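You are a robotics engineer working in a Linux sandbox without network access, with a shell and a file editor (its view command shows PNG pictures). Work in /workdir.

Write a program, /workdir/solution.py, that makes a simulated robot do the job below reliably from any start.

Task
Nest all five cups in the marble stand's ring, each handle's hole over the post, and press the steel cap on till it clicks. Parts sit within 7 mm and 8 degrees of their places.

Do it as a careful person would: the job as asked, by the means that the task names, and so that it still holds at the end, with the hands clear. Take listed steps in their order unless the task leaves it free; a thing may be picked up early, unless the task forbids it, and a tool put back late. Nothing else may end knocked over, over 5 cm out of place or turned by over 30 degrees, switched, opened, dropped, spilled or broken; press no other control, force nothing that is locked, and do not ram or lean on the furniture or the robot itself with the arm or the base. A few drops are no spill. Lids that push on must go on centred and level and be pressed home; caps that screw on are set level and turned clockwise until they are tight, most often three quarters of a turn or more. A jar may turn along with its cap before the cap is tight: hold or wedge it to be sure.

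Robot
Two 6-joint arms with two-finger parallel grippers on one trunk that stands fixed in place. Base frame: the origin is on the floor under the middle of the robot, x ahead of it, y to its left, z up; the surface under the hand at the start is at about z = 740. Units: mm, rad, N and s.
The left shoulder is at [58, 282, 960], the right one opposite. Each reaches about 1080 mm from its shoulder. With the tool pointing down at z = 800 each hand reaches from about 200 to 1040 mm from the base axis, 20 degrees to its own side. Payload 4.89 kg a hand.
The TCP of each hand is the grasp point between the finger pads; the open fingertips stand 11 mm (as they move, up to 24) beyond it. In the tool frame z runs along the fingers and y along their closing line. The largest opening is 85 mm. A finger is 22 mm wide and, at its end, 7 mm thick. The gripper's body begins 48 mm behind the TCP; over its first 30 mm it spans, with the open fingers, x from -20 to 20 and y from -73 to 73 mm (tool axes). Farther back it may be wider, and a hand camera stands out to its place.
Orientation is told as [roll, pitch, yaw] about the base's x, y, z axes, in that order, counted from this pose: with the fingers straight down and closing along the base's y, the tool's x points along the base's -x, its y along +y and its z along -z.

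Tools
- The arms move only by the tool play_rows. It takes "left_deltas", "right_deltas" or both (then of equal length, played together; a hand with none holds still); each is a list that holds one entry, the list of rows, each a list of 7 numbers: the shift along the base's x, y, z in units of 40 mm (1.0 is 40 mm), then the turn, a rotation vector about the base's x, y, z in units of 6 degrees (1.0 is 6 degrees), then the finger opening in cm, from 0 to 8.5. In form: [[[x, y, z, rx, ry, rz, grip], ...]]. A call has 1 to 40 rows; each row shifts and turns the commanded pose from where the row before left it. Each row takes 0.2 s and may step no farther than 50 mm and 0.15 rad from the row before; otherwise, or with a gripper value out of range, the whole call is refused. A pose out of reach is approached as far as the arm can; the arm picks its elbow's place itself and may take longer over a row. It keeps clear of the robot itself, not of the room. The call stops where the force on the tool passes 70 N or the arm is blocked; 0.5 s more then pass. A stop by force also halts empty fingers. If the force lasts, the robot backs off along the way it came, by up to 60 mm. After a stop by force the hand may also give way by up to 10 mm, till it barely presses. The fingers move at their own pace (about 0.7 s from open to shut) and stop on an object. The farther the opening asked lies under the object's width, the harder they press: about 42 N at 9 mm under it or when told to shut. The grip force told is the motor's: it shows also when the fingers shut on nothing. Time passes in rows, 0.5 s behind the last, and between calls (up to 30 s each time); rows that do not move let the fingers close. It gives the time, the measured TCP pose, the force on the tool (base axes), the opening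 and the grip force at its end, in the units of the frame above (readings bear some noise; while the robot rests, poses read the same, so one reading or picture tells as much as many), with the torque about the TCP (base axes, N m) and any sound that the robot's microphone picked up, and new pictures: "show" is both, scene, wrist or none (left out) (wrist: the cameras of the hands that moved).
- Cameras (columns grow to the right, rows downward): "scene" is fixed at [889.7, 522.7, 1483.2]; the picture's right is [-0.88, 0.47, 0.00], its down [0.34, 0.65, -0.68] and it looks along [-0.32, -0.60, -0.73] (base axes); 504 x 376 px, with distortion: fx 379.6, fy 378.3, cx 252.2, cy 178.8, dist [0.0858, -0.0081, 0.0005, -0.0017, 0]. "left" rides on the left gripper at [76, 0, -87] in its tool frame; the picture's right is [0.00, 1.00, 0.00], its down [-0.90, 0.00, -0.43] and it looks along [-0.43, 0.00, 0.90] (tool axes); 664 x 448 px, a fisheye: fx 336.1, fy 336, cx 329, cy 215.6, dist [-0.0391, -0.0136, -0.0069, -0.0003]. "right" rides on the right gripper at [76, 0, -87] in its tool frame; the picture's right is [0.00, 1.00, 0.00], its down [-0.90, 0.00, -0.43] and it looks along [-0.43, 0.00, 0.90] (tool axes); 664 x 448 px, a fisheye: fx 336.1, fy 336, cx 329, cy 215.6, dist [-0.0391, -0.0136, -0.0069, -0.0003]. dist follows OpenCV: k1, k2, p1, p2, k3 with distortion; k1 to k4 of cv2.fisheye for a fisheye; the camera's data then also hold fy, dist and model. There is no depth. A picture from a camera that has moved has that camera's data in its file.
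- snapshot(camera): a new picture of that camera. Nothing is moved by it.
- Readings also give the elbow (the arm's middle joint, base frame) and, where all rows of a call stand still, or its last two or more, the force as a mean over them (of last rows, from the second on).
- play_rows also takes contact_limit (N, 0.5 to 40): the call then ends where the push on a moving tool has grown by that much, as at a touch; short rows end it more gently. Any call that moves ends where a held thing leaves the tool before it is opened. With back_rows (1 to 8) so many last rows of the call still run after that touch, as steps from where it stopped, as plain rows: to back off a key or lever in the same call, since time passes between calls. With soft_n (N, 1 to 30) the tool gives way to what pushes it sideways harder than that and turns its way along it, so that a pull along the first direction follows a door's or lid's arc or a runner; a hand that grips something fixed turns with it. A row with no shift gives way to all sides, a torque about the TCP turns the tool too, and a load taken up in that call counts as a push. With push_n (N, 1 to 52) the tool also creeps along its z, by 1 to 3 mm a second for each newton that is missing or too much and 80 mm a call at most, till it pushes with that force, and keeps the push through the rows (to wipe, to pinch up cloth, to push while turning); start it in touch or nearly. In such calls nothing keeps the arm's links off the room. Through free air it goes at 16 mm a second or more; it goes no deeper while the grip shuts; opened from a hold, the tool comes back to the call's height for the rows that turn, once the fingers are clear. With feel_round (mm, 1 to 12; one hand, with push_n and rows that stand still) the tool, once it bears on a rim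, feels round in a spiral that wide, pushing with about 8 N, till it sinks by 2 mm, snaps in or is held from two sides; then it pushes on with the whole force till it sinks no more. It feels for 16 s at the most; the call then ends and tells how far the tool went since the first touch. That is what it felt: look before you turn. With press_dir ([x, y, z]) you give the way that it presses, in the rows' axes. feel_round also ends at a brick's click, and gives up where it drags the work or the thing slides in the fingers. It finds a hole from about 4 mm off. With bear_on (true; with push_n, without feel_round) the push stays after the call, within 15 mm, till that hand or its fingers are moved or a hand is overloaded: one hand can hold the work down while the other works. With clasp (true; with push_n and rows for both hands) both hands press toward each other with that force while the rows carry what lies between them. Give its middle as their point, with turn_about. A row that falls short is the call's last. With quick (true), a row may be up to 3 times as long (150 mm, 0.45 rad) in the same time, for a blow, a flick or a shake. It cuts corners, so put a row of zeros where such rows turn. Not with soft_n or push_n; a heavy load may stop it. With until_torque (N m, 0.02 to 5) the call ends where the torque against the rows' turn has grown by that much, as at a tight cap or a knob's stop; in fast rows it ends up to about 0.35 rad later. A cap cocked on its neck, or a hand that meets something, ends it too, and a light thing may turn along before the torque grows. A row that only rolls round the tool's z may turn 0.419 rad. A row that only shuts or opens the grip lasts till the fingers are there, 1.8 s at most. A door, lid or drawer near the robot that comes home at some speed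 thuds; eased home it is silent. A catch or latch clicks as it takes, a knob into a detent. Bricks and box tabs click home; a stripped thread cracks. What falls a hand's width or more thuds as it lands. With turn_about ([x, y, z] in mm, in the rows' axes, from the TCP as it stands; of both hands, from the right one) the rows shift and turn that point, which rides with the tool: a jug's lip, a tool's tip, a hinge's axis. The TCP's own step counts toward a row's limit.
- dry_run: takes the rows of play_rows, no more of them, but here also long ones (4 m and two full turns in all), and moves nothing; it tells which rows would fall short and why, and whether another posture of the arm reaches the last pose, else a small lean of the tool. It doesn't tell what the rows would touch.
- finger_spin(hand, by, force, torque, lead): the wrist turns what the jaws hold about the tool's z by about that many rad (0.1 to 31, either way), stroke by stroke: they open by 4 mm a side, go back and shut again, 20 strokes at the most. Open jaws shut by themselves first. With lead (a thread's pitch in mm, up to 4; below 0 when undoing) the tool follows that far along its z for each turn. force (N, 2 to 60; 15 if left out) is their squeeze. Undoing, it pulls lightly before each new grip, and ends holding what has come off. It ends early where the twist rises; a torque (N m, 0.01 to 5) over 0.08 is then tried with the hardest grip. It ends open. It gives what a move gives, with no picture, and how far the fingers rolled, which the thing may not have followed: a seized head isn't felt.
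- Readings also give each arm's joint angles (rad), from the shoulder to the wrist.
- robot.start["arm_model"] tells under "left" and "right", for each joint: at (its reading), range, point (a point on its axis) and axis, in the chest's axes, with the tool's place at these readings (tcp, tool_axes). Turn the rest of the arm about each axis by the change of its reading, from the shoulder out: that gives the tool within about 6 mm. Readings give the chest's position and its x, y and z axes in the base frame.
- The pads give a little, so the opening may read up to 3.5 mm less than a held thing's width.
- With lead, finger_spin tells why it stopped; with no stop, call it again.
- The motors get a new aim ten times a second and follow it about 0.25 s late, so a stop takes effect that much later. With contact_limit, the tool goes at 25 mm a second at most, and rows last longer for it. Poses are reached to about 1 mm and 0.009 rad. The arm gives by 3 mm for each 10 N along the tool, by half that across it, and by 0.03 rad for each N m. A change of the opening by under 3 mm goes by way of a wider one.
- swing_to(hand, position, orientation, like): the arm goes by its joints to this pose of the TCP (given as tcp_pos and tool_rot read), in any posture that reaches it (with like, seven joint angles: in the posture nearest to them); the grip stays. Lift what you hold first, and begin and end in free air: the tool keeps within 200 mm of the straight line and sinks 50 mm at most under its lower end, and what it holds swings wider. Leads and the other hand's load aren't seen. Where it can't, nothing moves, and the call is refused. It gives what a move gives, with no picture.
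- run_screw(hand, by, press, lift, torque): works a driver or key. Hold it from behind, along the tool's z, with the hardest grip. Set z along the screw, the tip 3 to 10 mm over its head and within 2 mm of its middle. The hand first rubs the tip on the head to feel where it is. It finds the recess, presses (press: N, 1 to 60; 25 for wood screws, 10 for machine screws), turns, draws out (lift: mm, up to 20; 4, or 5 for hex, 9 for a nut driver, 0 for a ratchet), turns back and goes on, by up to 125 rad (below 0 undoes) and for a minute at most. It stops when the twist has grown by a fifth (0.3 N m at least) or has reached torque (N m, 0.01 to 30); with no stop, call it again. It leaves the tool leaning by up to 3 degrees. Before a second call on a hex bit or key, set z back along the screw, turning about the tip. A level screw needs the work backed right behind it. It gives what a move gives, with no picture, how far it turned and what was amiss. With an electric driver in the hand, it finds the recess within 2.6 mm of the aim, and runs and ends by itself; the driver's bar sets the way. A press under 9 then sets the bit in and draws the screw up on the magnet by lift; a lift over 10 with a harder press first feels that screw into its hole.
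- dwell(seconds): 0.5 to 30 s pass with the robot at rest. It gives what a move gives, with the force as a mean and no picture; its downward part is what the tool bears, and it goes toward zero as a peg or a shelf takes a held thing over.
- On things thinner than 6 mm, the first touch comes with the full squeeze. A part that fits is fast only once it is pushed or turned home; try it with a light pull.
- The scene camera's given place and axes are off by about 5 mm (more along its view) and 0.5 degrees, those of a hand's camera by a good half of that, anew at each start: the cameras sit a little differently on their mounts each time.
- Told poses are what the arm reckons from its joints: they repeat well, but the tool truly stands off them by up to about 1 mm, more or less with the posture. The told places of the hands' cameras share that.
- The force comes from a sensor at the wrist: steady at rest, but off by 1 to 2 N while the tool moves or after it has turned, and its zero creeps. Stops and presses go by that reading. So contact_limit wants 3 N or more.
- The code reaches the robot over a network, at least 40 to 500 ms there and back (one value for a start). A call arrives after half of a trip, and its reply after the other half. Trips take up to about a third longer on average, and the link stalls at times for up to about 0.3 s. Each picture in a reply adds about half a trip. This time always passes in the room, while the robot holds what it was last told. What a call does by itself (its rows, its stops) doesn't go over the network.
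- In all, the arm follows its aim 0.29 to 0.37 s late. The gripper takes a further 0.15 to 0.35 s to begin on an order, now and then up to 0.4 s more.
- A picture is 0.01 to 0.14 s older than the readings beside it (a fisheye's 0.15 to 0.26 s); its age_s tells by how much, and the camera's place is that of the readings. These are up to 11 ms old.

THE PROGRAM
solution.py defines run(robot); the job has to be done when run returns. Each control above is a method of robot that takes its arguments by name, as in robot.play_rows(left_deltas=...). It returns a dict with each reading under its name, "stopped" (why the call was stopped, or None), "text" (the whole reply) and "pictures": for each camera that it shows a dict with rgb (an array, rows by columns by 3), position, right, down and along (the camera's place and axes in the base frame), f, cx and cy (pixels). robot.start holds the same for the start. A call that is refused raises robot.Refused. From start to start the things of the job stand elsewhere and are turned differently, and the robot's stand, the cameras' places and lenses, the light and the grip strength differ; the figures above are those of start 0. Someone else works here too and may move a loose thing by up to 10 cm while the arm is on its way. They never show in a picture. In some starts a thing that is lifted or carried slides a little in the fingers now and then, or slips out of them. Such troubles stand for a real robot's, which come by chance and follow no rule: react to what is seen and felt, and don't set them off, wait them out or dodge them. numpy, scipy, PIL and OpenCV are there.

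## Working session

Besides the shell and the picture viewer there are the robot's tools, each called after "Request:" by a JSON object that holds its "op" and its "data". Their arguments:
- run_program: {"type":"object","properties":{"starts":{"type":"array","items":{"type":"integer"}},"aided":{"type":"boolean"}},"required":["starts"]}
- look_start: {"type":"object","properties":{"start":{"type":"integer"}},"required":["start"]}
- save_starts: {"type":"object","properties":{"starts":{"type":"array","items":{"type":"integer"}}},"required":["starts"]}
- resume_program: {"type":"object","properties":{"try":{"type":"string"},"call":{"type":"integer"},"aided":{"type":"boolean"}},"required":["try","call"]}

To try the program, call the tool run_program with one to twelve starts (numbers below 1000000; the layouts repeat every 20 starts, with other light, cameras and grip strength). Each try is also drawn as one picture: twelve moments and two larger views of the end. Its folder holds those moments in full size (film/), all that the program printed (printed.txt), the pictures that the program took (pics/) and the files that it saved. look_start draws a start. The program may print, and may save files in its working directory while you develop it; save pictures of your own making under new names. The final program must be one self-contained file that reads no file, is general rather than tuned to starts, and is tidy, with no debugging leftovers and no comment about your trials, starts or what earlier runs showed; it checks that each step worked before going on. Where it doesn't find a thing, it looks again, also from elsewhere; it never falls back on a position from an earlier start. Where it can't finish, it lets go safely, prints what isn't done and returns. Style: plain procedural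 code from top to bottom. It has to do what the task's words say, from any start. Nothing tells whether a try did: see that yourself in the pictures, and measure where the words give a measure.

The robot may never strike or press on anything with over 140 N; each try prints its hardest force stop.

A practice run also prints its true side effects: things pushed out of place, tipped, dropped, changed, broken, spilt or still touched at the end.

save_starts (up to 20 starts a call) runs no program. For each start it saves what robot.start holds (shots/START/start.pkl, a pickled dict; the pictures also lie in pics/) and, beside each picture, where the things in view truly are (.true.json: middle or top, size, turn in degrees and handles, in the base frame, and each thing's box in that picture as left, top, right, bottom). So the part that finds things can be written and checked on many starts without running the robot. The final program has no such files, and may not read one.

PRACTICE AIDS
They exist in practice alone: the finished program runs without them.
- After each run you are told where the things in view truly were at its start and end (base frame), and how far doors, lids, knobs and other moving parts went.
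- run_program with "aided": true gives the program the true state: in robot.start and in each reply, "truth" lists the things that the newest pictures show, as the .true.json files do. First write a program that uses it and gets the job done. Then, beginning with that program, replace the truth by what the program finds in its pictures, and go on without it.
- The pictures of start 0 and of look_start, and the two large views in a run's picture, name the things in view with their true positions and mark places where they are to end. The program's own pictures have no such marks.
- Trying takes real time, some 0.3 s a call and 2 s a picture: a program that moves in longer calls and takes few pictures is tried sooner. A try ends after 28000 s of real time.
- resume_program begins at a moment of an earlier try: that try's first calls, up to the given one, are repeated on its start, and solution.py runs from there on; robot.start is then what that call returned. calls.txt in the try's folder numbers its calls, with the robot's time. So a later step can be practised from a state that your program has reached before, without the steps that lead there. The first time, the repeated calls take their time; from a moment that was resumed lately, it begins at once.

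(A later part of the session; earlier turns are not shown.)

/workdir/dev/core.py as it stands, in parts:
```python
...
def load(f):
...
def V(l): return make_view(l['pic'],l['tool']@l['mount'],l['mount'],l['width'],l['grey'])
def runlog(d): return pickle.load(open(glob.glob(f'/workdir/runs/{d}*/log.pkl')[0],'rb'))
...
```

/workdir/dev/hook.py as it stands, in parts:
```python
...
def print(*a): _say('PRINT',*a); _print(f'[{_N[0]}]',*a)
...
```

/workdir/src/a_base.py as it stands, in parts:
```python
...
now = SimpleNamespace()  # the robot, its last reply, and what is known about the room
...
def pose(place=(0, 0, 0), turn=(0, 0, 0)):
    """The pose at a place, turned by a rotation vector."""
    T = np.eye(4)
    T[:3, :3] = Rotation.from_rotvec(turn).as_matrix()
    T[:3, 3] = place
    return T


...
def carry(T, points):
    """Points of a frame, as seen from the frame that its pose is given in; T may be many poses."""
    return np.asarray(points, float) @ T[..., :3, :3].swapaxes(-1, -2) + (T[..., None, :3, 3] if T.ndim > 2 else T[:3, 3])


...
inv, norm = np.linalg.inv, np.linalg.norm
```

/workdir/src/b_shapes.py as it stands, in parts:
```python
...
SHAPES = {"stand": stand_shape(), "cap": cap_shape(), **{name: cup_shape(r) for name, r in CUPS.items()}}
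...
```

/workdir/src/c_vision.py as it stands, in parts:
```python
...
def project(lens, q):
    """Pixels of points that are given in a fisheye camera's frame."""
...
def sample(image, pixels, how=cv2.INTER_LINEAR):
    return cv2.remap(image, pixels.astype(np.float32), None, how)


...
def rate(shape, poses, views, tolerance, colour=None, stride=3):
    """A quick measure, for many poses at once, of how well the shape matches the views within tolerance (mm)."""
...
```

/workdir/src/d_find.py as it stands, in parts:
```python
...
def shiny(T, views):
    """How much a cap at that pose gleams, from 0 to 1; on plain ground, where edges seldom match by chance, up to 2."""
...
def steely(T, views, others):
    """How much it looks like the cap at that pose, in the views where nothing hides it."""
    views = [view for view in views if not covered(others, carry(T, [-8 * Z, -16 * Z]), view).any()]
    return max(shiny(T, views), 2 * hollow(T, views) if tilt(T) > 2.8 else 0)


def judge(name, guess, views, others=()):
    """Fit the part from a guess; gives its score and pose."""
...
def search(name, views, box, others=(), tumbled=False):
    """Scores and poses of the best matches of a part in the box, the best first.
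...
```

```bash
cd /workdir && cat src/g_job.py; cat dev/hook.py; cat dev/inject.py; cat dev/core.py
```

```text
# ---------------------------------------------------------------- locating the parts

SURE = {"stand": 0.4, "cap": 0.55, **{name: 0.47 for name in CUPS}}  # the score that a part needs from close by


def survey(side, level):
    """Views of the whole work area from both hands. The first ones also calibrate the cameras."""
    views = []
    for hand in (now.hand, *(other for other in SIDE if other != now.hand)):
        shots = []
        for x in (420, 630, 840):
            travel(hand, pose((x, side * SIDE[hand], level)) @ HAND_DOWN, FULL_OPEN)
            shots.append(shoot(hand))
        if hand not in now.mount:
            pictures = [shot[0] for shot in shots]
            now.mount[hand], now.grey[hand] = calibrate(pictures), grey_of(pictures)
        views += [develop(hand, *shot) for shot in shots]
    return views


def sightings(name, views):
    """The likeliest poses of a part in a survey, the best first."""
    found = search(name, views, (NEAR_EDGE, 1060, -HALF_WIDTH, HALF_WIDTH), around(name))
    kept = []
    for score, T in found:
        if score > 0.6 * found[0][0] and all(norm(middle(name, T) - middle(name, other)) > 30 for other in kept):
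            kept.append(T)
    return kept[:3]


def map_table(views):
    """Maps of where other things stand, as the views disagree there, and of the edges in the table's pattern."""
    grid = np.dstack([*(np.indices(MAP_SIZE) + 0.5) * CELL + CORNER[:, None, None], np.full(MAP_SIZE, TABLE + 2)])
    details, weights = [], []
    for view in views:
        shown, q = view["open"].copy(), carry(inv(view["eye"]), grid)
        for name in now.place:
            cv2.fillConvexPoly(shown, outline(name, view), 0)
        pixels, far = project(view["lens"], q), norm(q, axis=2)
        weight = sample(cv2.erode(shown, np.ones((13, 13))), pixels) * (far < 600) * (300 / far) ** 4
        tone = sample(blur(view["tones"], 1.5), pixels)
        details.append(tone - blur(tone * weight[..., None], 6) / (blur(weight, 6)[..., None] + 1e-6))
        weights.append(weight)
    details, weights = np.array(details), np.array(weights)
    total = weights.sum(0) + 1e-6
    mean = (details * weights[..., None]).sum(0) / total[..., None]
    spread = (((details - mean) ** 2).sum(3) * weights).sum(0) / (total - (weights ** 2).sum(0) / total + 1e-3)
    clutter = np.where(abs(grid[..., 1]) > HALF_WIDTH + 20, TABLE + 220, (blur(spread, 2) > 0.17 ** 2) * (TABLE + 95))
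    return clutter, np.sqrt(blur(((details ** 2).sum(3) * weights).sum(0) / total, 5))


def around(name):
    """The seated cups, which may hide some of the named part."""
    handle = [(x, 8, -1) for x in range(48, 90, 8)]
    return [(dict(SHAPES[cup], discs=SHAPES[cup]["discs"] + handle), now.place[cup]) for cup in now.seated if name != "stand"]


def inspect(name, place):
    """Close views of a place from different sides."""
    far = {"stand": 130, "cap": 75}.get(name, 105)
    leans = shifts([0], [0], [0], (-0.25, 0, 0.25), (-0.3, 0, 0.3))
    stations = (pose(place) @ spins(18)[:, None, None] @ leans[:, None] @ HAND_DOWN @ shifts([15], [0], (-far, -far - 45))).reshape(-1, 4, 4)
    heights, views, swept = height_map(), [], carry(stations, hand_points(FULL_OPEN))
    stations[:, 2, 3] += np.maximum(0, heights[cells(swept)] + 10 - swept[..., 2]).max(1)
    cost = {hand: effort(hand, stations, hand_points(FULL_OPEN), heights) + norm(stations[:, :3, 3] - place, axis=1) / 30
            for hand in SIDE}
    sides = unit(carry(stations, now.mount[now.hand][None, :3, 3])[:, 0] - place)
    for _ in range(3 if name == "cap" else 2):
        total = {hand: cost[hand] + 0.4 * abs(arm(hand, stations)[1] - arm(hand, tool_pose(hand))[1]) for hand in SIDE}
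        hand = min(SIDE, key=lambda hand: total[hand].min() + (hand != now.hand))
        k = np.argmin(total[hand])
        if cost[hand][k] == np.inf:
            break
        with suppress(Setback):
            travel(hand, stations[k], FULL_OPEN)
            views.append(look(hand))
        for hand in SIDE:
            cost[hand] += 4 * np.exp(-((sides - sides[k]) ** 2).sum(1) / 0.3)
    return views


def match_near(name, guess, views):
    """The best match of a part at the guess or its seat or else round the guess, lying in any way."""
    centre, others = middle(name, guess), around(name)
    away = lambda part, T: norm((middle(part, T) - centre)[:2])
    worth = lambda match: match[0] * (1 - 0.25 * ramp(away(name, match[1]), 30, 120))
    box = np.add(centre[[0, 0, 1, 1]], (-140, 140, -140, 140))
    found = [judge(name, guess, views, others)]
    if name != "stand" and away(name, seat(name)) < 140:
        score, T = judge(name, seat(name), views, others)
        if apart(name, T, seat(name)) < 6:  # chance matches are rarer at a pose that was foretold
            found.append((score * (1.6 if name == "cap" else 1.15), T))
        if name in CUPS:  # it may have dropped in with its handle beside the post
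            turned = seat(name) @ spins(90)[3:-2]
            found += [judge(name, T, views, others) for T in best_few(name, turned, rate(SHAPES[name], turned, views, 2, name), 3, 12)]
    if max(map(worth, found)) < SURE[name] + 0.12:
        found += search(name, views, box, others)
    if max(map(worth, found)) < SURE[name] and name in CUPS and any(away(*part) < 170 for part in now.place.items() if part[0] != name):
        found += search(name, views, box + (30, -30, 30, -30), others, tumbled=True)
    return max(found, key=worth)


def locate(name):
    """Measure a part's pose from close by, where it was last or else wherever a new survey finds it."""
    last = [now.place[name]] if name in now.place else []
    for sure, again in ((1, None), (0.95, (220, 1030)), (0.9, (360, 1000)), (0.85, (90, 980))):
        for guess in (sightings(name, survey(*again)) if again else []) + last:
            for _ in range(3):
                views = inspect(name, middle(name, guess))
                score, T = match_near(name, guess, views) if views else (0, guess)
                aimed, guess = norm(middle(name, T) - middle(name, guess)) < 35, T
                if aimed and score > sure * SURE[name]:
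                    now.place[name] = T
                    if again:
                        now.clutter = np.minimum(now.clutter, map_table(now.overview)[0])
                    return views
                if aimed or score < 0.7 * SURE[name]:
                    break
    raise LookupError(f"the {name} is nowhere to be seen")


def follow(name, views, others=()):
    """Refine a part's pose by the views; the last of them has to show it where it was."""
    shape, old, others = SHAPES[name], now.place[name], [*around(name), *others]
    slack = (3, 3, 1, 0.005, 0.005, 0.03) if name == "stand" else (2, 2, 2, 0.05, 0.05, 0.05)
    starts = [old]
    if name == "stand":
        near = old @ shifts(np.arange(-6, 7, 1.5), np.arange(-6, 7, 1.5), [0], [0], [0], np.arange(-0.06, 0.07, 0.02))
        starts += list(best_few(name, near, rate(shape, near, views[-1:], 1), 2, 3))
    found = [fit(shape, start, views[-1:], slack, others=others, pivot=shape["middle"]) for start in starts]
    score, T = max(found, key=lambda match: match[0])
    if score < (0.18 if name == "cap" else 0.3) or apart(name, T, old) > (12 if name == "stand" else 6):
        return False
    now.place[name] = fit(shape, T if name == "stand" else old, views, slack, (2, 1.2, 0.8), others, shape["middle"], T)[1]
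    if name == "stand":
        now.place.update({cup: now.place[name] @ at for cup, at in now.seated.items()})
    return True


def locate_stand():
    follow("stand", locate("stand"))


# ---------------------------------------------------------------- handling the parts

def back_off(hand, opening):
    now.load = None
    set_grip(hand, opening)
    move(hand, [tool_pose(hand) @ pose(-HOVER * Z)], 20)


def pick(name, way, views):
    """Take the part as planned and lift it."""
    hand, now.place[name] = way.hand, way.at
    travel(hand, way.at @ way.grasp @ pose(-HOVER * Z), way.opening)
    views = [*views, look(hand)]
    if not follow(name, views):
        raise Setback("it is no longer where it was")
    touched = play(hand, [now.place[name] @ way.grasp], 5, contact_limit=5)
    if touched or not follow(name, [*views, look(hand)]):
        back_off(hand, way.opening)
        raise Setback("the fingers met something" if touched else "it has moved")
    play(hand, [now.place[name] @ way.grasp], 5, contact_limit=5)
    set_grip(hand, 0)
    if not max(1.5, way.size - 4) < width(hand) < way.size + 7:
        back_off(hand, way.opening)
        raise Setback("the fingers did not close on it")
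    now.load = SimpleNamespace(name=name, pose=inv(tool_pose(hand)) @ now.place[name], width=width(hand), opening=way.opening)
    move(hand, [pose(LIFT * Z) @ tool_pose(hand)], 15)


def let_go():
    """Lower the held part till it touches, and leave it there."""
    hand, load = now.hand, now.load
    play(hand, [resting(load.name, tool_pose(hand) @ load.pose, TABLE - 8) @ inv(load.pose)], 3, contact_limit=4)
    now.place[load.name] = resting(load.name, tool_pose(hand) @ load.pose)
    back_off(hand, load.opening)


def set_down(target=None):
    """Lay the held part on the table: at the target, or else as it hangs at the handiest free place."""
    hand, load = now.hand, now.load
    if target is None:
        hanging = tool_pose(hand) @ load.pose
        move(hand, [pose(max(0, TABLE + 125 - hanging[2, 3]) * Z) @ tool_pose(hand)], 15)
        targets, cost = free_places(load.name, [lies(load.name)[0], resting(load.name, pose(-middle(load.name, hanging)) @ hanging)])
        cost += effort(hand, targets @ inv(load.pose), hand_points(load.opening, load.width), height_map(load.name), TABLE - 10)
        target = targets[np.argmin(cost + 4 * tilt(targets))]
    travel(hand, pose(45 * Z) @ target @ inv(load.pose))
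    let_go()


def check_hold(view, strict=True):
    """Measure how the held part lies in the fingers, as it may slide there; gives its pose."""
    load, tool = now.load, tool_pose(now.hand)
    shape, T = SHAPES[load.name], tool @ load.pose
    slack, pivot = ((2, 0.3, 2, 0.02, 0.1, 0.01), -6 * Z) if load.name == "cap" else ((3, 0.5, 3, 0.05, 0.1, 0.02), PINCH)
    slid = T @ pose(pivot) @ shifts(np.arange(-8, 9, 2), [0], np.arange(-12, 5, 2), [0], np.arange(-1, 0.5, 0.03)) @ pose(-pivot)
    guesses = [T, *best_few(load.name, slid, rate(shape, slid, [view], 1), 3, 5)]
    found = [fit(shape, guess, [view], slack, pivot=pivot) for guess in guesses]
    score, T = max(found, key=lambda match: match[0] + 0.05 * (match is found[0]))
    if score > (0.25 if load.name == "cap" else 0.35):
        load.pose = inv(tool) @ T
    elif strict:
        raise Setback("it does not lie in the fingers as it should")
    return tool @ load.pose


def bring_to_stand(name, target):
    """Carry the held part to the stand, to where the camera sees both, and measure them."""
    hand, load = now.hand, now.load
    stops = np.array([pose(LIFT * Z + side * now.place["stand"][:3, 1]) @ target @ inv(load.pose)
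                      for side in ((0,) if name == "cap" else (-125, 125))])
    cost = effort(hand, pose(-LIFT * Z) @ stops, hand_points(load.width), height_map(name, "stand", *now.seated))
    travel(hand, stops[np.argmin(np.minimum(cost, 99) + norm(stops[:, :3, 3] - tool_pose(hand)[:3, 3], axis=1) / 150)])
    view = look(hand)
    if not follow("stand", [view], [(SHAPES[name], check_hold(view))]):
        raise Setback("the stand is no longer where it was")


def nest(name, target):
    """Lower the held cup into the ring or the cup before it, with its hole over the post."""
    hand, load = now.hand, now.load
    bring_to_stand(name, target)
    swing = 0.5 * list(now.seated.values())[-1][1, 3] / HOLE_X if now.seated else 0  # toward the cup before it
    for nudge in ((0, 0), (0, 0), (1.2, 0), (-1.2, 0), (0, 1.2), (0, -1.2)):
        aim = seat(name) @ pose((HOLE_X + nudge[0], nudge[1], 0), -swing * Z) @ pose(-HOLE_X * X)
        tool_at = lambda height: pose(height * Z) @ aim @ inv(load.pose)
        post_top = POST_HEIGHT + 3 - (inv(now.place["stand"]) @ aim)[2, 3]
        if effort(hand, tool_at(0)[None], hand_points(load.width), 0 * now.clutter, spare=9) == np.inf or tilt(load.pose) < 2.5:
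            raise Setback("it has turned too far in the fingers")
        move(hand, [tool_at(LIFT)], 25)
        check_hold(look(hand))
        settle(hand, tool_at(LIFT))
        if not play(hand, [tool_at(post_top + 4)], 4, contact_limit=4):
            check_hold(look(hand), strict=False)
            settle(hand, tool_at(post_top + 4))
            play(hand, [tool_at(-2)], 2, contact_limit=4)
        sunk = tool_pose(hand)[2, 3] < tool_at(11)[2, 3]  # the fingers would now lift the lower handles along
        beside_post, beside_seat, above = misfit(name, check_hold(look(hand), strict=False))
        if sunk or beside_post < 3 and beside_seat < 6 and above < post_top - 6:
            now.place[name] = seat(name)
            return back_off(hand, 30)
        move(hand, [pose((LIFT - above) * Z) @ tool_pose(hand)], 10)
    raise Setback("it does not go in")


def put_cap_on(target):
    """Slide the held cap down the post as far as it goes with a light touch."""
    hand, load, spin = now.hand, now.load, inv(seat("cap")) @ target
    bring_to_stand("cap", target)
    tool_at = lambda height: pose(height * Z) @ seat("cap") @ spin @ inv(load.pose)
    post_top, now.clicked = POST_HEIGHT + CAP_HEIGHT - CAP_SEAT, False
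    settle(hand, tool_at(post_top + 8))
    check_hold(look(hand))
    settle(hand, tool_at(post_top + 4))
    play(hand, [tool_at(0)], 1.5, contact_limit=4)
    if tool_pose(hand)[2, 3] > tool_at(post_top - 4)[2, 3]:  # it stands on the post's rim
        play(hand, [tool_pose(hand)] * 4, push_n=10, feel_round=3, press_dir=[0, 0, -1])
    T = check_hold(look(hand), strict=False)
    if misfit("cap", T)[2] > post_top - 4 and not now.clicked:
        raise Setback("it does not go onto the post")
    now.place["cap"] = pose(T[:3, 3])
    back_off(hand, 45)


def press_cap():
    """Press the cap with the tips of the shut fingers. It is home if it has clicked and its top is felt at its seat."""
    tools = np.array([now.place["cap"] @ spin @ pose(turn=pitch * Y) @ HAND_DOWN @ pose((9 * np.sign(pitch), 0, -tip_reach(0)))
                      for spin in spins(12) for pitch in (0, -0.15, 0.15, -0.3, 0.3)])
    cost = {hand: effort(hand, tools, hand_points(0), height_map("cap")) + 0.2 * abs(arm(hand, tools)[1] - arm(hand, tool_pose(hand))[1])
            for hand in SIDE}
    hand = min(SIDE, key=lambda hand: cost[hand].min() + (hand != now.hand))
    tool = tools[np.argmin(cost[hand])]
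    travel(hand, pose(25 * Z) @ tool, 0)
    if play(hand, [pose(-12 * Z) @ tool], 3, contact_limit=4):
        for force in (15, 30, 50):
            if not now.clicked:
                play(hand, [tool_pose(hand)] * 6, push_n=force, press_dir=[0, 0, -1])
    felt = pose((tool_pose(hand) - tool)[2, 3] * Z) @ now.place["cap"]
    move(hand, [pose(40 * Z) @ tool], 15)
    now.clicked &= abs(misfit("cap", felt)[2]) < 5
    if not now.clicked:
        raise Setback("it has not clicked home")
    now.seated["cap"] = inv(now.place["stand"]) @ felt


def attend(name):
    """Look where a part is, and either count it as seated or take it a step toward its seat."""
    views = locate(name)
    if norm((now.place[name] - seat(name))[:3, 3]) < 30 and not follow("stand", views):
        locate_stand()
    beside_post, beside_seat, above = misfit(name, now.place[name])
    on_post = beside_post < 3.5 and beside_seat < 5.5
    if on_post and name in CUPS and -2.7 < above < 2.2:
        now.seated[name] = inv(now.place["stand"]) @ now.place[name]
    elif on_post and name == "cap" and above < 10:
        now.place["cap"] = pose(now.place["cap"][:3, 3])
        press_cap()
    else:
        way = plan(name)
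        pick(name, way, views)
        if beside_seat < 45:
            raise Setback("it did not sit right on the stand")
        if not way.seats:
            set_down(way.target)
        elif name in CUPS:
            nest(name, way.target)
        else:
            put_cap_on(way.target)
            press_cap()


def step_back():
    """After a setback, lay the held part aside; the stand and the last cup in it are then looked at anew."""
    set_down()
    locate_stand()
    if now.seated:
        now.seated.popitem()


def to_do():
    return [name for name in (*CUPS, "cap") if name not in now.seated]


def run(robot):
    vars(now).update(robot=robot, reply=robot.start, hand="right", grip=dict.fromkeys(SIDE, FULL_OPEN), load=None,
                     mount={}, grey={}, place={}, seated={}, clutter=np.zeros(MAP_SIZE), wall=900.0,
                     clicked=False, chance=np.random.default_rng(0))
    SHAPES["stand"] = stand_shape()
    try:
        travel("left", parking("left"))
        now.overview = survey(220, 1030)
        for name in SHAPES:
            for T in sightings(name, now.overview)[:1]:
                now.place[name] = T
                now.wall = max(now.wall, carry(T, SHAPES[name]["edges"][:, 0])[:, 0].max() + 50)
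        now.clutter, now.pattern = map_table(now.overview)
        locate_stand()
        for _ in range(70):
            if not to_do():
                break
            name, SHAPES["stand"] = to_do()[0], stand_shape(filled=bool(now.seated))
            try:
                if now.load:
                    step_back()
                else:
                    attend(name)
            except (Setback, robot.Refused) as trouble:
                print(f"{name}: {trouble}")
    except (Setback, LookupError, robot.Refused) as trouble:
        print(trouble)
    for release in (set_down, set_down, let_go):
        try:
            if now.load:
                release()
            travel(now.hand, parking(now.hand), FULL_OPEN)
            break
        except (Setback, robot.Refused) as trouble:
            print(trouble)
    print("Not done: " + ", ".join(to_do()) if to_do() else "The five cups are nested and the cap has clicked home.")


# ======== development logging
import pickle as _pk, time as _tm, traceback as _tb
_NAMES={'marble cup stand':'stand','steel end cap':'cap',**{c+' nesting cup':c for c in CUPS}}
_L=[]; _LOG=[]; _TR={}; _N=[0]
def _say(*a):
    _LOG.append(f"[{_N[0]} t{now.reply['time']:.0f}] "+' '.join(str(x) for x in a))
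def _true(t):
    nm=_NAMES[t['name']]; a=np.radians(t['yaw']); T=pose(t['centre'],a*Z)
    if nm=='stand': T=T@pose((-28,0,0)); T[2,3]=t['foot_top_z'][0]+18
    elif nm=='cap': T[2,3]+=12
    else: T=T@pose((-(96-CUPS[nm])/2,0,23))
    return T
def _p(T): return f"{np.round(T[:3,3],1).tolist()} h{np.degrees(heading(T)):.1f} t{np.degrees(tilt(T)):.1f}"
def _err(nm,T):
    t=_TR.get(nm)
    if not t: return ''
    c=carry(T,(0,0,-12) if nm=='cap' else (28,0,29.5) if nm=='stand' else ((96-CUPS[nm])/2,0,-23))
    return f"ERR {np.round(c-t['centre'],1).tolist()} truth h{t['yaw']} t{t['tilt']}"
class _Proxy:
    def __init__(s,r): s.r=r; s.start=r.start; s.Refused=r.Refused
    def __getattr__(s,k):
        def f(**kw):
            if now.reply['time']>2200: raise TimeoutError('dev cap')
            r=getattr(s.r,k)(**kw); _N[0]+=1
            for t in r.get('truth') or []:
                if t['name'] in _NAMES: _TR[_NAMES[t['name']]]=t
            h='left' if 'left_deltas' in kw else 'right'
            extra=[l for l in r['text'].split('chest axes')[-1].splitlines()[1:]]
            if 'short' in r['text']: extra.append(r['text'][:120])
            if r['stopped'] or extra or 'push_n' in kw:
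                _say('   call',h,r[h+'_tcp_pos'],'F',r[h+'_ft_force'],'w',r[h+'_gripper_width'],{a:b for a,b in kw.items() if 'deltas' not in a},[e[:150 if 'push_n' in kw else 70] for e in extra])
            return r
        return f
def _wrap(name,after=None,before=None):
    g=globals(); f=g[name]
    def w(*a,**k):
        if before: before(*a,**k)
        t=_tm.process_time(); r=f(*a,**k)
        if after: after(r,_tm.process_time()-t,*a,**k)
        return r
    g[name]=w
def _dev(v,dt,hand,pic,tool,op):
    _L.append(dict(n=_N[0],hand=hand,pic=pic,tool=tool,width=op,mount=now.mount[hand],grey=now.grey[hand],truth=dict(_TR),place=dict(now.place),seated=dict(now.seated),load=now.load and dict(vars(now.load))))
    v['id']=len(_L)-1
_wrap('develop',_dev)
_FIT=[0]
_wrap('fit',lambda r,dt,*a,**k:_FIT.append(round(float(r[0]),2)))
_wrap('sightings',lambda r,dt,n,*a:_say('sight',n,len(r),r and _p(r[0]),r and _err(n,r[0]),f'{dt:.0f}s'))
_wrap('match_near',lambda r,dt,n,g,vs:_say('match',n,[v['id'] for v in vs],f'{r[0]:.2f}',_p(r[1]),_err(n,r[1]),f'{dt:.0f}s'))
_wrap('follow',lambda r,dt,n,vs,*a:_say(' follow',n,[v['id'] for v in vs],r,_FIT[-2:] if r else _FIT[-1],_p(now.place[n]),_err(n,now.place[n])))
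_wrap('check_hold',lambda r,dt,v,**k:_say(' hold',v['id'],_FIT[-4:],'inhand',np.round(now.load.pose[:3,3],1).tolist(),np.round(np.degrees(rotvec(now.load.pose@HAND_DOWN)),1).tolist(),_err(now.load.name,r),'rel',np.round(carry(inv(seat(now.load.name))@r,-24*Z if now.load.name=='cap' else HOLE_X*X),1).tolist()))
_wrap('misfit',lambda r,dt,n,T:_say(' misfit',n,np.round(r,1)))
_wrap('plan',lambda r,dt,n:_say('PLAN',n,r.hand,'size',r.size,'seats',r.seats,f'cost {r.cost:.1f} lean {180-np.degrees(tilt(r.at@r.grasp)):.0f}/{180-np.degrees(tilt(r.target@r.grasp)):.0f}','target',_p(r.target),f'{dt:.1f}s'))
_wrap('settle',lambda r,dt,h,T:norm(tool_pose(h)[:2,3]-T[:2,3])>.5 and _say('  settle off',np.round(tool_pose(h)[:3,3]-T[:3,3],1)))
for _n in ('step_back','set_down','nest','put_cap_on','press_cap','survey'): _wrap(_n,None,lambda *a,_n=_n:_say(_n.upper()))
_print=print
def print(*a): _say('PRINT',*a); _print(f'[{_N[0]}]',*a)
_run=run
def run(robot):
    _L.clear(); _LOG.clear(); _TR.clear(); _N[0]=0
    try: _run(_Proxy(robot))
    except Exception: _LOG.append(_tb.format_exc()); _print(_tb.format_exc()[-600:])
    open('log.txt','w').write('\n'.join(_LOG)+'\n')
    _pk.dump(dict(L=_L,clutter=now.clutter,pattern=getattr(now,'pattern',None),wall=now.wall),open('log.pkl','wb'))

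# ======== recovery drills (development only)
import os as _os
_S=int(_os.getcwd().split('start')[-1]) if 'start' in _os.getcwd() else -1
_DRILL={85:[('high','pink')],86:[('drop','purple',(3,2))],87:[('drop','cap',(-25,12))],88:[('high','blue'),('drop','white',(0,-6))],89:[('drop','black',(8,-14))]}.get(_S,[])
_misfit=misfit
def misfit(n,T):
    r=_misfit(n,T)
    if ('high',n) in _DRILL and not now.load and r[0]<3 and abs(r[2])<3:
        _DRILL.remove(('high',n)); _say('DRILL high',n); return r[0],r[1],3.0
    return r
_bts=bring_to_stand
def bring_to_stand(n,target):
    _bts(n,target)
    for d in _DRILL:
        if d[:2]==('drop',n):
            _DRILL.remove(d); _say('DRILL drop',n)
            move(now.hand,[pose(carry(now.place['stand'],(*d[2],0))-now.place['stand'][:3,3]+(LIFT-(30 if n=='cap' else 0))*Z)@target@inv(now.load.pose)],25)
            now.grip[now.hand]=45; ld=now.load; now.load=None; play(now.hand,[tool_pose(now.hand)]*5)
            now.place[n]=resting(n,tool_pose(now.hand)@ld.pose); raise Setback('drill drop')
import sys,pickle,glob,json,time
for _f in sorted(glob.glob('/workdir/src/*.py')): exec(open(_f).read())
np.set_printoptions(suppress=True,precision=2,linewidth=170)
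def draw(view,shape,T,scale=2,others=(),im=None,col=(0,0,255)):
    if im is None: im=cv2.resize((255*(view['lens']['rgb'][:,:,::-1]/255.)**.7).astype('uint8'),None,fx=scale,fy=scale,interpolation=cv2.INTER_CUBIC)
    r=edge_rows(shape,T,view,others,(0,0,0),2)
    if r:
        for u in r[4]: cv2.circle(im,(int((u[0]+.5)*scale),int((u[1]+.5)*scale)),1 if scale>1 else 0,col,-1)
    return im
NAMES={'marble cup stand':'stand','steel end cap':'cap',**{c+' nesting cup':c for c in CUPS}}
def true_pose(t):
    nm=NAMES[t['name']]; a=np.radians(t['yaw']); T=pose(t['centre'],a*Z)
    if nm=='stand': T=T@pose((-28,0,0)); T[2,3]=t['foot_top_z'][0]+18
    elif nm=='cap': T[2,3]+=12
    else: T=T@pose((-(96-CUPS[nm])/2,0,23))
    return T
def load(f):
    L=pickle.load(open(f,'rb')); M={}
    for h in SIDE: M[h]=calibrate([l['pic'] for l in L if l['hand']==h and l.get('width',85)>84][:3])
    truth={}; grey={h:grey_of([l['pic'] for l in L if l['hand']==h][:3] or [L[0]['pic']]) for h in SIDE}
    for l in L:
        tool=np.eye(4); tool[:3,3]=l['pose'][0]; tool[:3,:3]=l['pose'][1]; l['tool']=tool
        l['view']=make_view(l['pic'],tool@M[l['hand']],M[l['hand']],l.get('width',85),grey[l['hand']])
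        for t in l['truth'] or []:
            if t['name'] in NAMES: truth.setdefault(NAMES[t['name']],t)
    return L,truth,M
def V(l): return make_view(l['pic'],l['tool']@l['mount'],l['mount'],l['width'],l['grey'])
def runlog(d): return pickle.load(open(glob.glob(f'/workdir/runs/{d}*/log.pkl')[0],'rb'))
def restore(D,i):
    l=D['L'][i]
    vars(now).update(place=dict(l['place']),seated=dict(l['seated']),clutter=D['clutter'],pattern=D['pattern'],wall=D['wall'],chance=np.random.default_rng(0),hand=l['hand'],mount={h:l['mount'] for h in SIDE},load=l['load'] and SimpleNamespace(**l['load']))
    SHAPES['stand']=stand_shape(bool(l['seated']))
    return l
```

```bash
cd /workdir && cat dev/t37.py dev/t41.py dev/t42.py dev/t54.py dev/t55.py dev/sub.py; nproc; free -m; ls runs | tail -30
```

```text
exec(open('/workdir/dev/core.py').read())
from multiprocessing import Pool
sets=pickle.load(open('/workdir/dev/surveys.pkl','rb'))
def job(k):
    S=sets[k]; now.place={}; now.chance=np.random.default_rng(0); tr=S['truth']['cap']; hw=510
    t=time.time(); f=search('cap',[V(l) for l in S['ls']],(260,1060,-hw,hw),[(dict(o,discs=[(0,*d) for d in o['discs']]),a) for o,a in S['others']]); c=np.array(tr['centre'])
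    return f"{S['tag']} t{tr['tilt']} {time.time()-t:.0f}s "+' '.join(f"{s:.2f}{'*' if norm(carry(T,-12*Z)-c)<8 else '+' if norm(carry(T,-12*Z)-c)<25 else ''}" for s,T in f[:6])
if __name__=='__main__':
    with Pool(2) as P:
        for r in P.imap(job,range(13,len(sets))): print(r,flush=True)
exec(open('/workdir/dev/core.py').read())
import re
from multiprocessing import Pool
def job(run):
    D=runlog(run); out=[]; seen=[]; nf=0
    for line in open(f'/workdir/runs/{run}/log.txt'):
        m=re.search(r'match cap \[([\d, ]+)\] ([\d.]+) \[([-\d., ]+)\].*ERR \[([-\d., ]+)\]',line)
        if not m: continue
        ids=eval('['+m[1]+']'); p=np.array(eval('['+m[3]+']')); err=norm(eval('['+m[4]+']'))
        if sum(norm(p-q)<(20 if err<25 else 100) for q in seen)>=(1 if err>25 else 6 if float(m[2])<.33 else 2): continue
        seen.append(p)
        l=restore(D,ids[-1]); ls=[D['L'][i] for i in ids]; vs=[V(x) for x in ls]; tr=l['truth'].get('cap')
        aim=np.mean([carry(x['tool'],(-15,0,85)) for x in ls],0); aim[2]=764 if p[2]<800 else 848
        t=time.time(); s,T=match_near('cap',pose(aim),vs); e=carry(T,-12*Z)-tr['centre']
        out.append(f"{run[-2:]} {ids[0]} old {m[2]} {'T' if err<5 else 'N' if err<25 else 'F'} new {s:.2f} {'T' if norm(e)<2.5 else 'N' if norm(e)<25 else 'F'} off{norm((middle('cap',T)-aim)[:2]):.0f} z{T[2,3]:.0f} t{np.degrees(tilt(T)):.0f}/{tr['tilt']} {e.round(1) if norm(e)<25 else T[:2,3].round()} {time.time()-t:.0f}s")
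    return out
if __name__=='__main__':
    runs=[r.split('/')[-1] for r in sorted(glob.glob('/workdir/runs/013_*'))]
    with Pool(2) as P:
        for r in P.imap(job,runs): print('\n'.join(r),flush=True)
exec(open('/workdir/dev/core.py').read())
import re
# the cap judged on the bare post; cups judged at their seat before they are there
for run in [r.split('/')[-1] for r in sorted(glob.glob('/workdir/runs/013_*'))]:
    D=runlog(run); o=[]
    for line in open(f'/workdir/runs/{run}/log.txt'):
        m=re.search(r'match (\w+) \[([\d, ]+)\] ([\d.]+) \[([-\d., ]+)\].*ERR \[([-\d., ]+)\]',line)
        if not m or m[1]=='cap': continue
        ids=eval('['+m[2]+']'); p=np.array(eval('['+m[4]+']'))
        if norm(eval('['+m[5]+']'))>5 or (p[2]<797 and m[1]!='stand'): continue
        restore(D,ids[-1]); vs=[V(D['L'][i]) for i in ids]
        if m[1]=='stand':
            if now.seated: continue
            nx='black'
        else: now.seated[m[1]]=inv(now.place['stand'])@seat(m[1]); now.place[m[1]]=seat(m[1]); nx=[*CUPS,'cap'][list(CUPS).index(m[1])+1]
        s,T=judge(nx,seat(nx),vs,around(nx)); o.append(f"{nx} {s:.2f}/{apart(nx,T,seat(nx)):.0f}")
    print(run,*o)
exec(open('/workdir/dev/core.py').read())
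def show(run,name,ids):
    D=runlog(run); l=restore(D,ids[-1]); views=[V(D['L'][i]) for i in ids]; t=l['truth'][name]; t0=time.time()
    s,T=match_near(name,now.place[name],views)
    c=carry(T,(0,0,-12) if name=='cap' else ((96-CUPS[name])/2,0,-23))
    print(run,name,ids,round(s,2),'err',(c-t['centre']).round(1),'h',round(np.degrees(heading(T))),t['yaw'],'tilt',round(np.degrees(tilt(T))),t['tilt'],round(time.time()-t0),'s',flush=True)
for a in [('016_start88','white',(77,78)),('016_start88','white',(95,96)),('016_start88','white',(109,110)),('016_start87','cap',(68,69,70)),('016_start87','cap',(85,86,87)),('016_start87','cap',(100,101)),('016_start87','cap',(102,103,104)),('016_start75','cap',(71,72,73)),('016_start75','cap',(74,75,76)),('016_start75','cap',(88,89,90)),('016_start75','cap',(93,94,95))]: show(*a)
exec(open('/workdir/dev/core.py').read())
D=runlog('016_start87'); ims=[]
_bf=best_few
def best_few(name,poses,scores,count,gap):
    r=_bf(name,poses,scores,count,gap); d=apart(name,r,TRUE); k=np.flatnonzero(d<7)
    da=apart(name,poses,TRUE); print('   stage',len(poses),count,'rank',k[:2],d[k[:2]],'top',scores.max().round(2),'true',scores[da<6].max().round(2) if (da<6).any() else None, 'nbetter',(scores>scores[da<6].max()).sum() if (da<6).any() else None)
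    return r
for ids in [(68,69,70),(85,86,87),(100,101),(102,103,104),(71,72,73,74,75,76),(88,89,90,91,92,93)]:
    l=restore(D,ids[-1]); views=[V(D['L'][i]) for i in ids]; t=l['truth']['cap']; o=around('cap')
    TRUE=T=pose(np.add(t['centre'],(0,0,-12)),np.pi*Y); s,F=judge('cap',T,views,o)
    print(ids,'true',round(s,2)); t0=time.time()
    s,F=match_near('cap',now.place['cap'],views) if len(ids)<6 else search('cap',views,(260,1060,-510,510),o)[0]; print('   best',round(s,2),F[:3,3],round(time.time()-t0))
def sub(p,*pairs):
    p='/workdir/'+p; s=open(p).read()
    for a,b in pairs:
        assert s.count(a)==1,(p,a,s.count(a)); s=s.replace(a,b)
    open(p,'w').write(s)
2
               total        used        free      shared  buff/cache   available
Mem:            3987         346        3520          13         346        3640
Swap:              0           0           0
013_start61
013_start62
013_start63
013_start65
013_start66
013_start67
013_start68
013_start71
013_start77
013_start80
014_start63
015_start69
015_start70
015_start72
015_start73
015_start74
015_start75
015_start76
015_start78
015_start79
015_start82
015_start83
015_start97
016_start75
016_start76
016_start85
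016_start86
016_start87
016_start88
016_start89
```

```bash
cd /workdir && cat > dev/t56.py <<'EOF'
exec(open('/workdir/dev/core.py').read())
sets=pickle.load(open('/workdir/dev/surveys.pkl','rb'))
_bf=best_few
def best_few(name,poses,scores,count,gap):
    r=_bf(name,poses,scores,count,gap); c=lambda P: norm(carry(P,np.array([[0,0,-12.]]))[:,0]-C,axis=1)
    d=c(r); k=np.flatnonzero(d<6); da=c(poses)
    print('   stage',len(poses),count,'rank',k[:2],d[k[:2]],'top',scores.max().round(2),'true',scores[da<6].max().round(2) if (da<6).any() else None, 'nbetter',(scores>scores[da<6].max()).sum() if (da<6).any() else None)
    return r
for S in sets:
    tr=S['truth']['cap']
    if tr['tilt']<20: continue
    C=np.array(tr['centre']); now.place={}; now.chance=np.random.default_rng(0)
    print(S['tag'],tr['centre'],tr['tilt'],tr['yaw'])
    f=search('cap',[V(l) for l in S['ls']],(260,1060,-510,510),[(dict(o,discs=[(0,*d) for d in o['discs']]),a) for o,a in S['others']])
    print(' '.join(f"{s:.2f}{'*' if norm(carry(T,-12*Z)-C)<8 else '+' if norm(carry(T,-12*Z)-C)<25 else ''}" for s,T in f[:8]),flush=True)
EOF
time python dev/t56.py; diff <(grep -A8 "def cap_shape" src_v2/b_shapes.py) <(grep -A8 "def cap_shape" src/b_shapes.py); grep -n "cap" runs/013_start77/log.txt | head -30; grep -n "cap" runs/015_start97/log.txt | head
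```

```text
007_start57 [463.0, -348.0, 751.0] 78 131.0
   stage 222040 200 rank [ 9 38] [4.33 5.61] top 0.42 true 0.37 nbetter 13
   stage 200 40 rank [2 3] [5.08 2.97] top 0.68 true 0.58 nbetter 2
   stage 40 20 rank [1 2] [2.49 4.65] top 0.7 true 0.59 nbetter 1
   stage 20 12 rank [1 2] [2.61 5.2 ] top 0.72 true 0.59 nbetter 1
0.82* 0.54 0.44 0.39 0.35* 0.35* 0.34* 0.33
013_start62 284 y220 [426.0, 132.0, 752.0] 90 105.0
   stage 208182 200 rank [ 9 11] [4.83 5.66] top 0.5 true 0.45 nbetter 18
   stage 200 40 rank [0 4] [5.14 4.39] top 0.78 true 0.78 nbetter 0
   stage 40 20 rank [1 5] [3.86 3.52] top 0.73 true 0.73 nbetter 1
   stage 20 12 rank [1 4] [3.02 3.72] top 0.74 true 0.74 nbetter 1
0.68* 0.61* 0.61* 0.58* 0.56+ 0.53* 0.52* 0.46*
013_start62 305 y380 [426.0, 132.0, 752.0] 90 105.0
   stage 207506 200 rank [27 45] [2.09 3.44] top 0.63 true 0.39 nbetter 59
   stage 200 40 rank [ 5 22] [3.4  5.56] top 0.61 true 0.5 nbetter 7
   stage 40 20 rank [8] [3.08] top 0.65 true 0.5 nbetter 8
   stage 20 12 rank [9] [2.97] top 0.66 true 0.51 nbetter 9
0.73 0.55 0.54 0.50 0.49 0.47* 0.45+ 0.43
013_start62 350 y89 [426.0, 132.0, 752.0] 90 105.0
   stage 200824 200 rank [1 2] [3.79 5.5 ] top 0.52 true 0.52 nbetter 1
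   stage 200 40 rank [1 2] [0.92 5.31] top 0.92 true 0.9 nbetter 1
   stage 40 20 rank [1 2] [0.69 3.96] top 0.85 true 0.79 nbetter 1
   stage 20 12 rank [1 2] [4.16 0.71] top 0.86 true 0.85 nbetter 1
0.75* 0.70* 0.67* 0.67* 0.62* 0.61* 0.56 0.56
013_start77 0 y220 [463.0, -348.0, 751.0] 78 131.0
   stage 229606 200 rank [11 12] [5.89 4.33] top 0.43 true 0.35 nbetter 23
   stage 200 40 rank [22 30] [2.97 4.08] top 0.74 true 0.31 nbetter 29
   stage 40 20 rank [] [] top 0.72 true 0.32 nbetter 22
   stage 20 12 rank [] [] top 0.74 true None nbetter None
0.60 0.54 0.43 0.40 0.40 0.39 0.37 0.33
013_start77 87 y380 [463.0, -348.0, 751.0] 78 131.0
   stage 179140 200 rank [38 43] [5.89 4.76] top 0.48 true 0.33 nbetter 65
   stage 200 40 rank [25] [5.37] top 0.45 true 0.33 nbetter 31
   stage 40 20 rank [] [] top 0.41 true 0.32 nbetter 26
   stage 20 12 rank [] [] top 0.42 true None nbetter None
0.45 0.45 0.42 0.41 0.39 0.38 0.32 0.31
013_start77 105 y90 [463.0, -348.0, 751.0] 78 131.0
   stage 190138 200 rank [ 8 62] [3.89 2.25] top 0.51 true 0.42 nbetter 12
   stage 200 40 rank [0 1] [3.59 2.24] top 0.72 true 0.72 nbetter 0
   stage 40 20 rank [1 2] [3.48 5.83] top 0.76 true 0.68 nbetter 1
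   stage 20 12 rank [1 2] [3.9  5.68] top 0.81 true 0.69 nbetter 1
0.76* 0.75* 0.59* 0.58* 0.51* 0.51+ 0.48* 0.44*
2a3
>     underside = [border(circle(r, 1.5), -CAP_HEIGHT, DOWN, DOWN) for r in (NECK_R, BORE_R)]
6,8c7,8
<     return make_shape([], outlines, skin, (0, 0, -8), [(0, HEAD_R, -9.5, -2.6), (0, NECK_R, 1 - CAP_HEIGHT, -11)],
<                       [(HEAD_R - 0.6, -9, -3), (NECK_R - 1, 1 - CAP_HEIGHT, -3)], [(HEAD_R - 0.6, -5)])
< 
---
>     return make_shape(underside, outlines, skin, (0, 0, -8), [(0, HEAD_R, -9.5, -2.6), (0, NECK_R, 1 - CAP_HEIGHT, -11)],
>                       [(HEAD_R - 0.6, -9, -3), (NECK_R - 1, 1 - CAP_HEIGHT, -3)], [(0, HEAD_R - 0.6, -5)])
3:[24 t50] sight cap 2 [450.2, -349.7, 752.7] h-139.8 t78.8 ERR [-1.1, -0.6, -0.7] truth h131.0 t78 5s
97:[255 t628] match cap [66, 67, 68] 0.39 [451.7, -349.4, 752.8] h-141.6 t77.8 ERR [0.4, -0.5, -0.7] truth h131.0 t78 2s
99:[275 t671] sight cap 4 [462.7, -344.8, 759.4] h5.9 t13.9 ERR [2.4, 2.3, -3.2] truth h131.0 t78 8s
100:[287 t715] match cap [75, 76, 77] 0.40 [451.6, -349.2, 752.8] h-171.6 t78.4 ERR [0.3, -0.3, -0.6] truth h131.0 t78 2s
101:[296 t740] match cap [78, 79, 80] 0.43 [451.3, -349.3, 753.1] h-167.6 t77.8 ERR [-0.0, -0.4, -0.4] truth h131.0 t78 3s
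102:[305 t768] match cap [81, 82, 83] 0.29 [473.3, -111.2, 743.8] h176.1 t177.7 ERR [10.2, 236.3, 4.8] truth h131.0 t78 4s
103:[314 t794] match cap [84, 85, 86] 0.24 [506.8, -142.6, 760.3] h3.9 t13.5 ERR [45.1, 207.8, -2.4] truth h131.0 t78 2s
105:[334 t835] sight cap 4 [507.6, -151.0, 760.0] h-95.7 t58.1 ERR [45.9, 207.1, 2.6] truth h131.0 t78 6s
106:[345 t872] match cap [93, 94, 95] 0.25 [471.4, -118.4, 758.8] h-115.7 t60.5 ERR [14.2, 238.2, 1.8] truth h131.0 t78 2s
107:[355 t904] match cap [96, 97, 98] 0.23 [695.2, -644.1, 766.0] h-0.0 t12.4 ERR [231.6, -298.6, 3.3] truth h131.0 t78 3s
108:[365 t938] match cap [99, 100, 101] 0.24 [592.6, -93.6, 755.9] h42.0 t76.4 ERR [123.6, 244.5, 2.1] truth h131.0 t78 2s
109:[377 t972] match cap [102, 103, 104] 0.29 [480.7, -132.2, 766.8] h0.3 t8.8 ERR [16.4, 217.1, 4.0] truth h131.0 t78 2s
111:[397 t1014] sight cap 3 [450.9, -348.8, 752.9] h-166.7 t80.3 ERR [-0.2, -0.4, -0.1] truth h131.0 t78 5s
112:[406 t1042] match cap [111, 112, 113] 0.46 [451.6, -349.0, 752.8] h-142.9 t78.2 ERR [0.3, -0.2, -0.7] truth h131.0 t78 1s
113:[415 t1067] match cap [114, 115, 116] 0.46 [451.4, -349.1, 752.8] h140.5 t78.0 ERR [0.2, -0.4, -0.7] truth h131.0 t78 1s
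114:[425 t1094] match cap [117, 118, 119] 0.42 [451.7, -348.9, 752.2] h-138.1 t79.5 ERR [0.5, -0.3, -0.9] truth h131.0 t78 1s
115:[425 t1094] PRINT the cap is nowhere to be seen
116:[427 t1101] PRINT Not done: cap
3:[24 t56] sight cap 2 [450.8, -349.7, 753.7] h137.0 t80.3 ERR [-0.4, -0.3, 0.7] truth h131.0 t78 15s
92:[222 t566] match cap [58, 59, 60] 0.85 [451.5, -349.0, 753.0] h138.9 t79.0 ERR [0.3, -0.4, -0.3] truth h131.0 t78 0s
93:[222 t566]  misfit cap [216.7 218.1 -95.8]
94:[222 t566] PLAN cap right size 23.2 seats False cost 8.2 lean 4/2 target [736.1, -53.2, 755.5] h120.0 t77.3 2.0s
95:[225 t574]  follow cap [58, 59, 60, 61] True [0.34, 0.43] [451.5, -349.1, 753.0] h-176.6 t78.9 ERR [0.3, -0.4, -0.3] truth h131.0 t78
96:[227 t579]  follow cap [58, 59, 60, 61, 62] True [0.53, 0.45] [451.5, -349.0, 753.2] h-176.5 t78.5 ERR [0.3, -0.3, -0.2] truth h131.0 t78
99:[244 t623] match cap [63, 64, 65] 0.69 [736.5, -53.3, 753.0] h119.3 t78.8 ERR [0.3, -0.6, -0.4] truth h67.0 t78 0s
100:[244 t623]  misfit cap [290.2 283.7 -95.6]
101:[244 t623] PLAN cap right size 23.2 seats True cost 4.2 lean 56/22 target [463.7, -131.2, 848.6] h155.1 t0.0 1.7s
102:[247 t634]  follow cap [63, 64, 65, 66] True [0.5, 0.42] [736.6, -53.3, 753.0] h119.6 t78.9 ERR [0.5, -0.6, -0.3] truth h67.0 t78
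real	1m58.376s
user	1m46.539s
sys	0m11.939s
```

```bash
cd /workdir && cat > dev/t57.py <<'EOF'
exec(open('/workdir/dev/core.py').read())
sets=pickle.load(open('/workdir/dev/surveys.pkl','rb'))
rows=[]
for S in sets:
    if not S['tag'].startswith('013_start77'): continue
    vs=[V(l) for l in S['ls']]; now.place={}
    T=pose((451.5,-349.0,753.0),np.radians(138.9)*Z)@pose(turn=np.radians(0)*Y)
    D=runlog('015_start97'); T=D['L'][61]['place']['cap']
    o=[(dict(o,discs=[(0,*d) for d in o['discs']]),a) for o,a in S['others']]
    print(S['tag'],len(o),'judge',judge('cap',T,vs,o)[0],'shiny',shiny(T,vs),'steely',steely(T,vs,o),'rate',rate(SHAPES['cap'],T[None],vs,1.4,'cap',2),rate(SHAPES['cap'],T[None],vs,1.4,None,2))
    ims=[]
    for v in vs:
        q=carry(inv(v['eye']),T[:3,3]); u=project(v['lens'],q)
        im=cv2.getRectSubPix(np.ascontiguousarray(v['lens']['rgb'][:,:,::-1]),(70,70),tuple(map(float,u))); im=cv2.resize(im,None,fx=3,fy=3,interpolation=cv2.INTER_CUBIC)
        cv2.putText(im,f"{norm(q):.0f} {sample(v['open'],u[None,None])[0,0]:.0f}",(5,15),0,.5,(0,255,0)); ims.append(im)
        print('   ',round(norm(q)),round(shiny(T,[v]),2),end='')
    print(); rows.append(np.hstack(ims))
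cv2.imwrite('pics/t57.png',np.vstack(rows))
EOF
python dev/t57.py
```

```text
013_start77 0 y220 0 judge 0.562237535796504 shiny 0.861785888671875 steely 0.861785888671875 rate [0.46] [0.47]
    687 0.2    685 0.2    745 0.2    400 0.86    400 0.2    498 0.2
013_start77 87 y380 5 judge 0.38527044304362057 shiny 0.8000000317891438 steely 0.8000000317891438 rate [0.23] [0.23]
    350 0.8    351 0.2    459 0.2    812 0.2    810 0.2    861 0.2
013_start77 105 y90 5 judge 0.7782762526582099 shiny 1.6385287046432495 steely 1.6385287046432495 rate [0.38] [0.39]
    552 0.2    552 0.2    624 0.2    420 1.21    420 0.97    515 0.2
```

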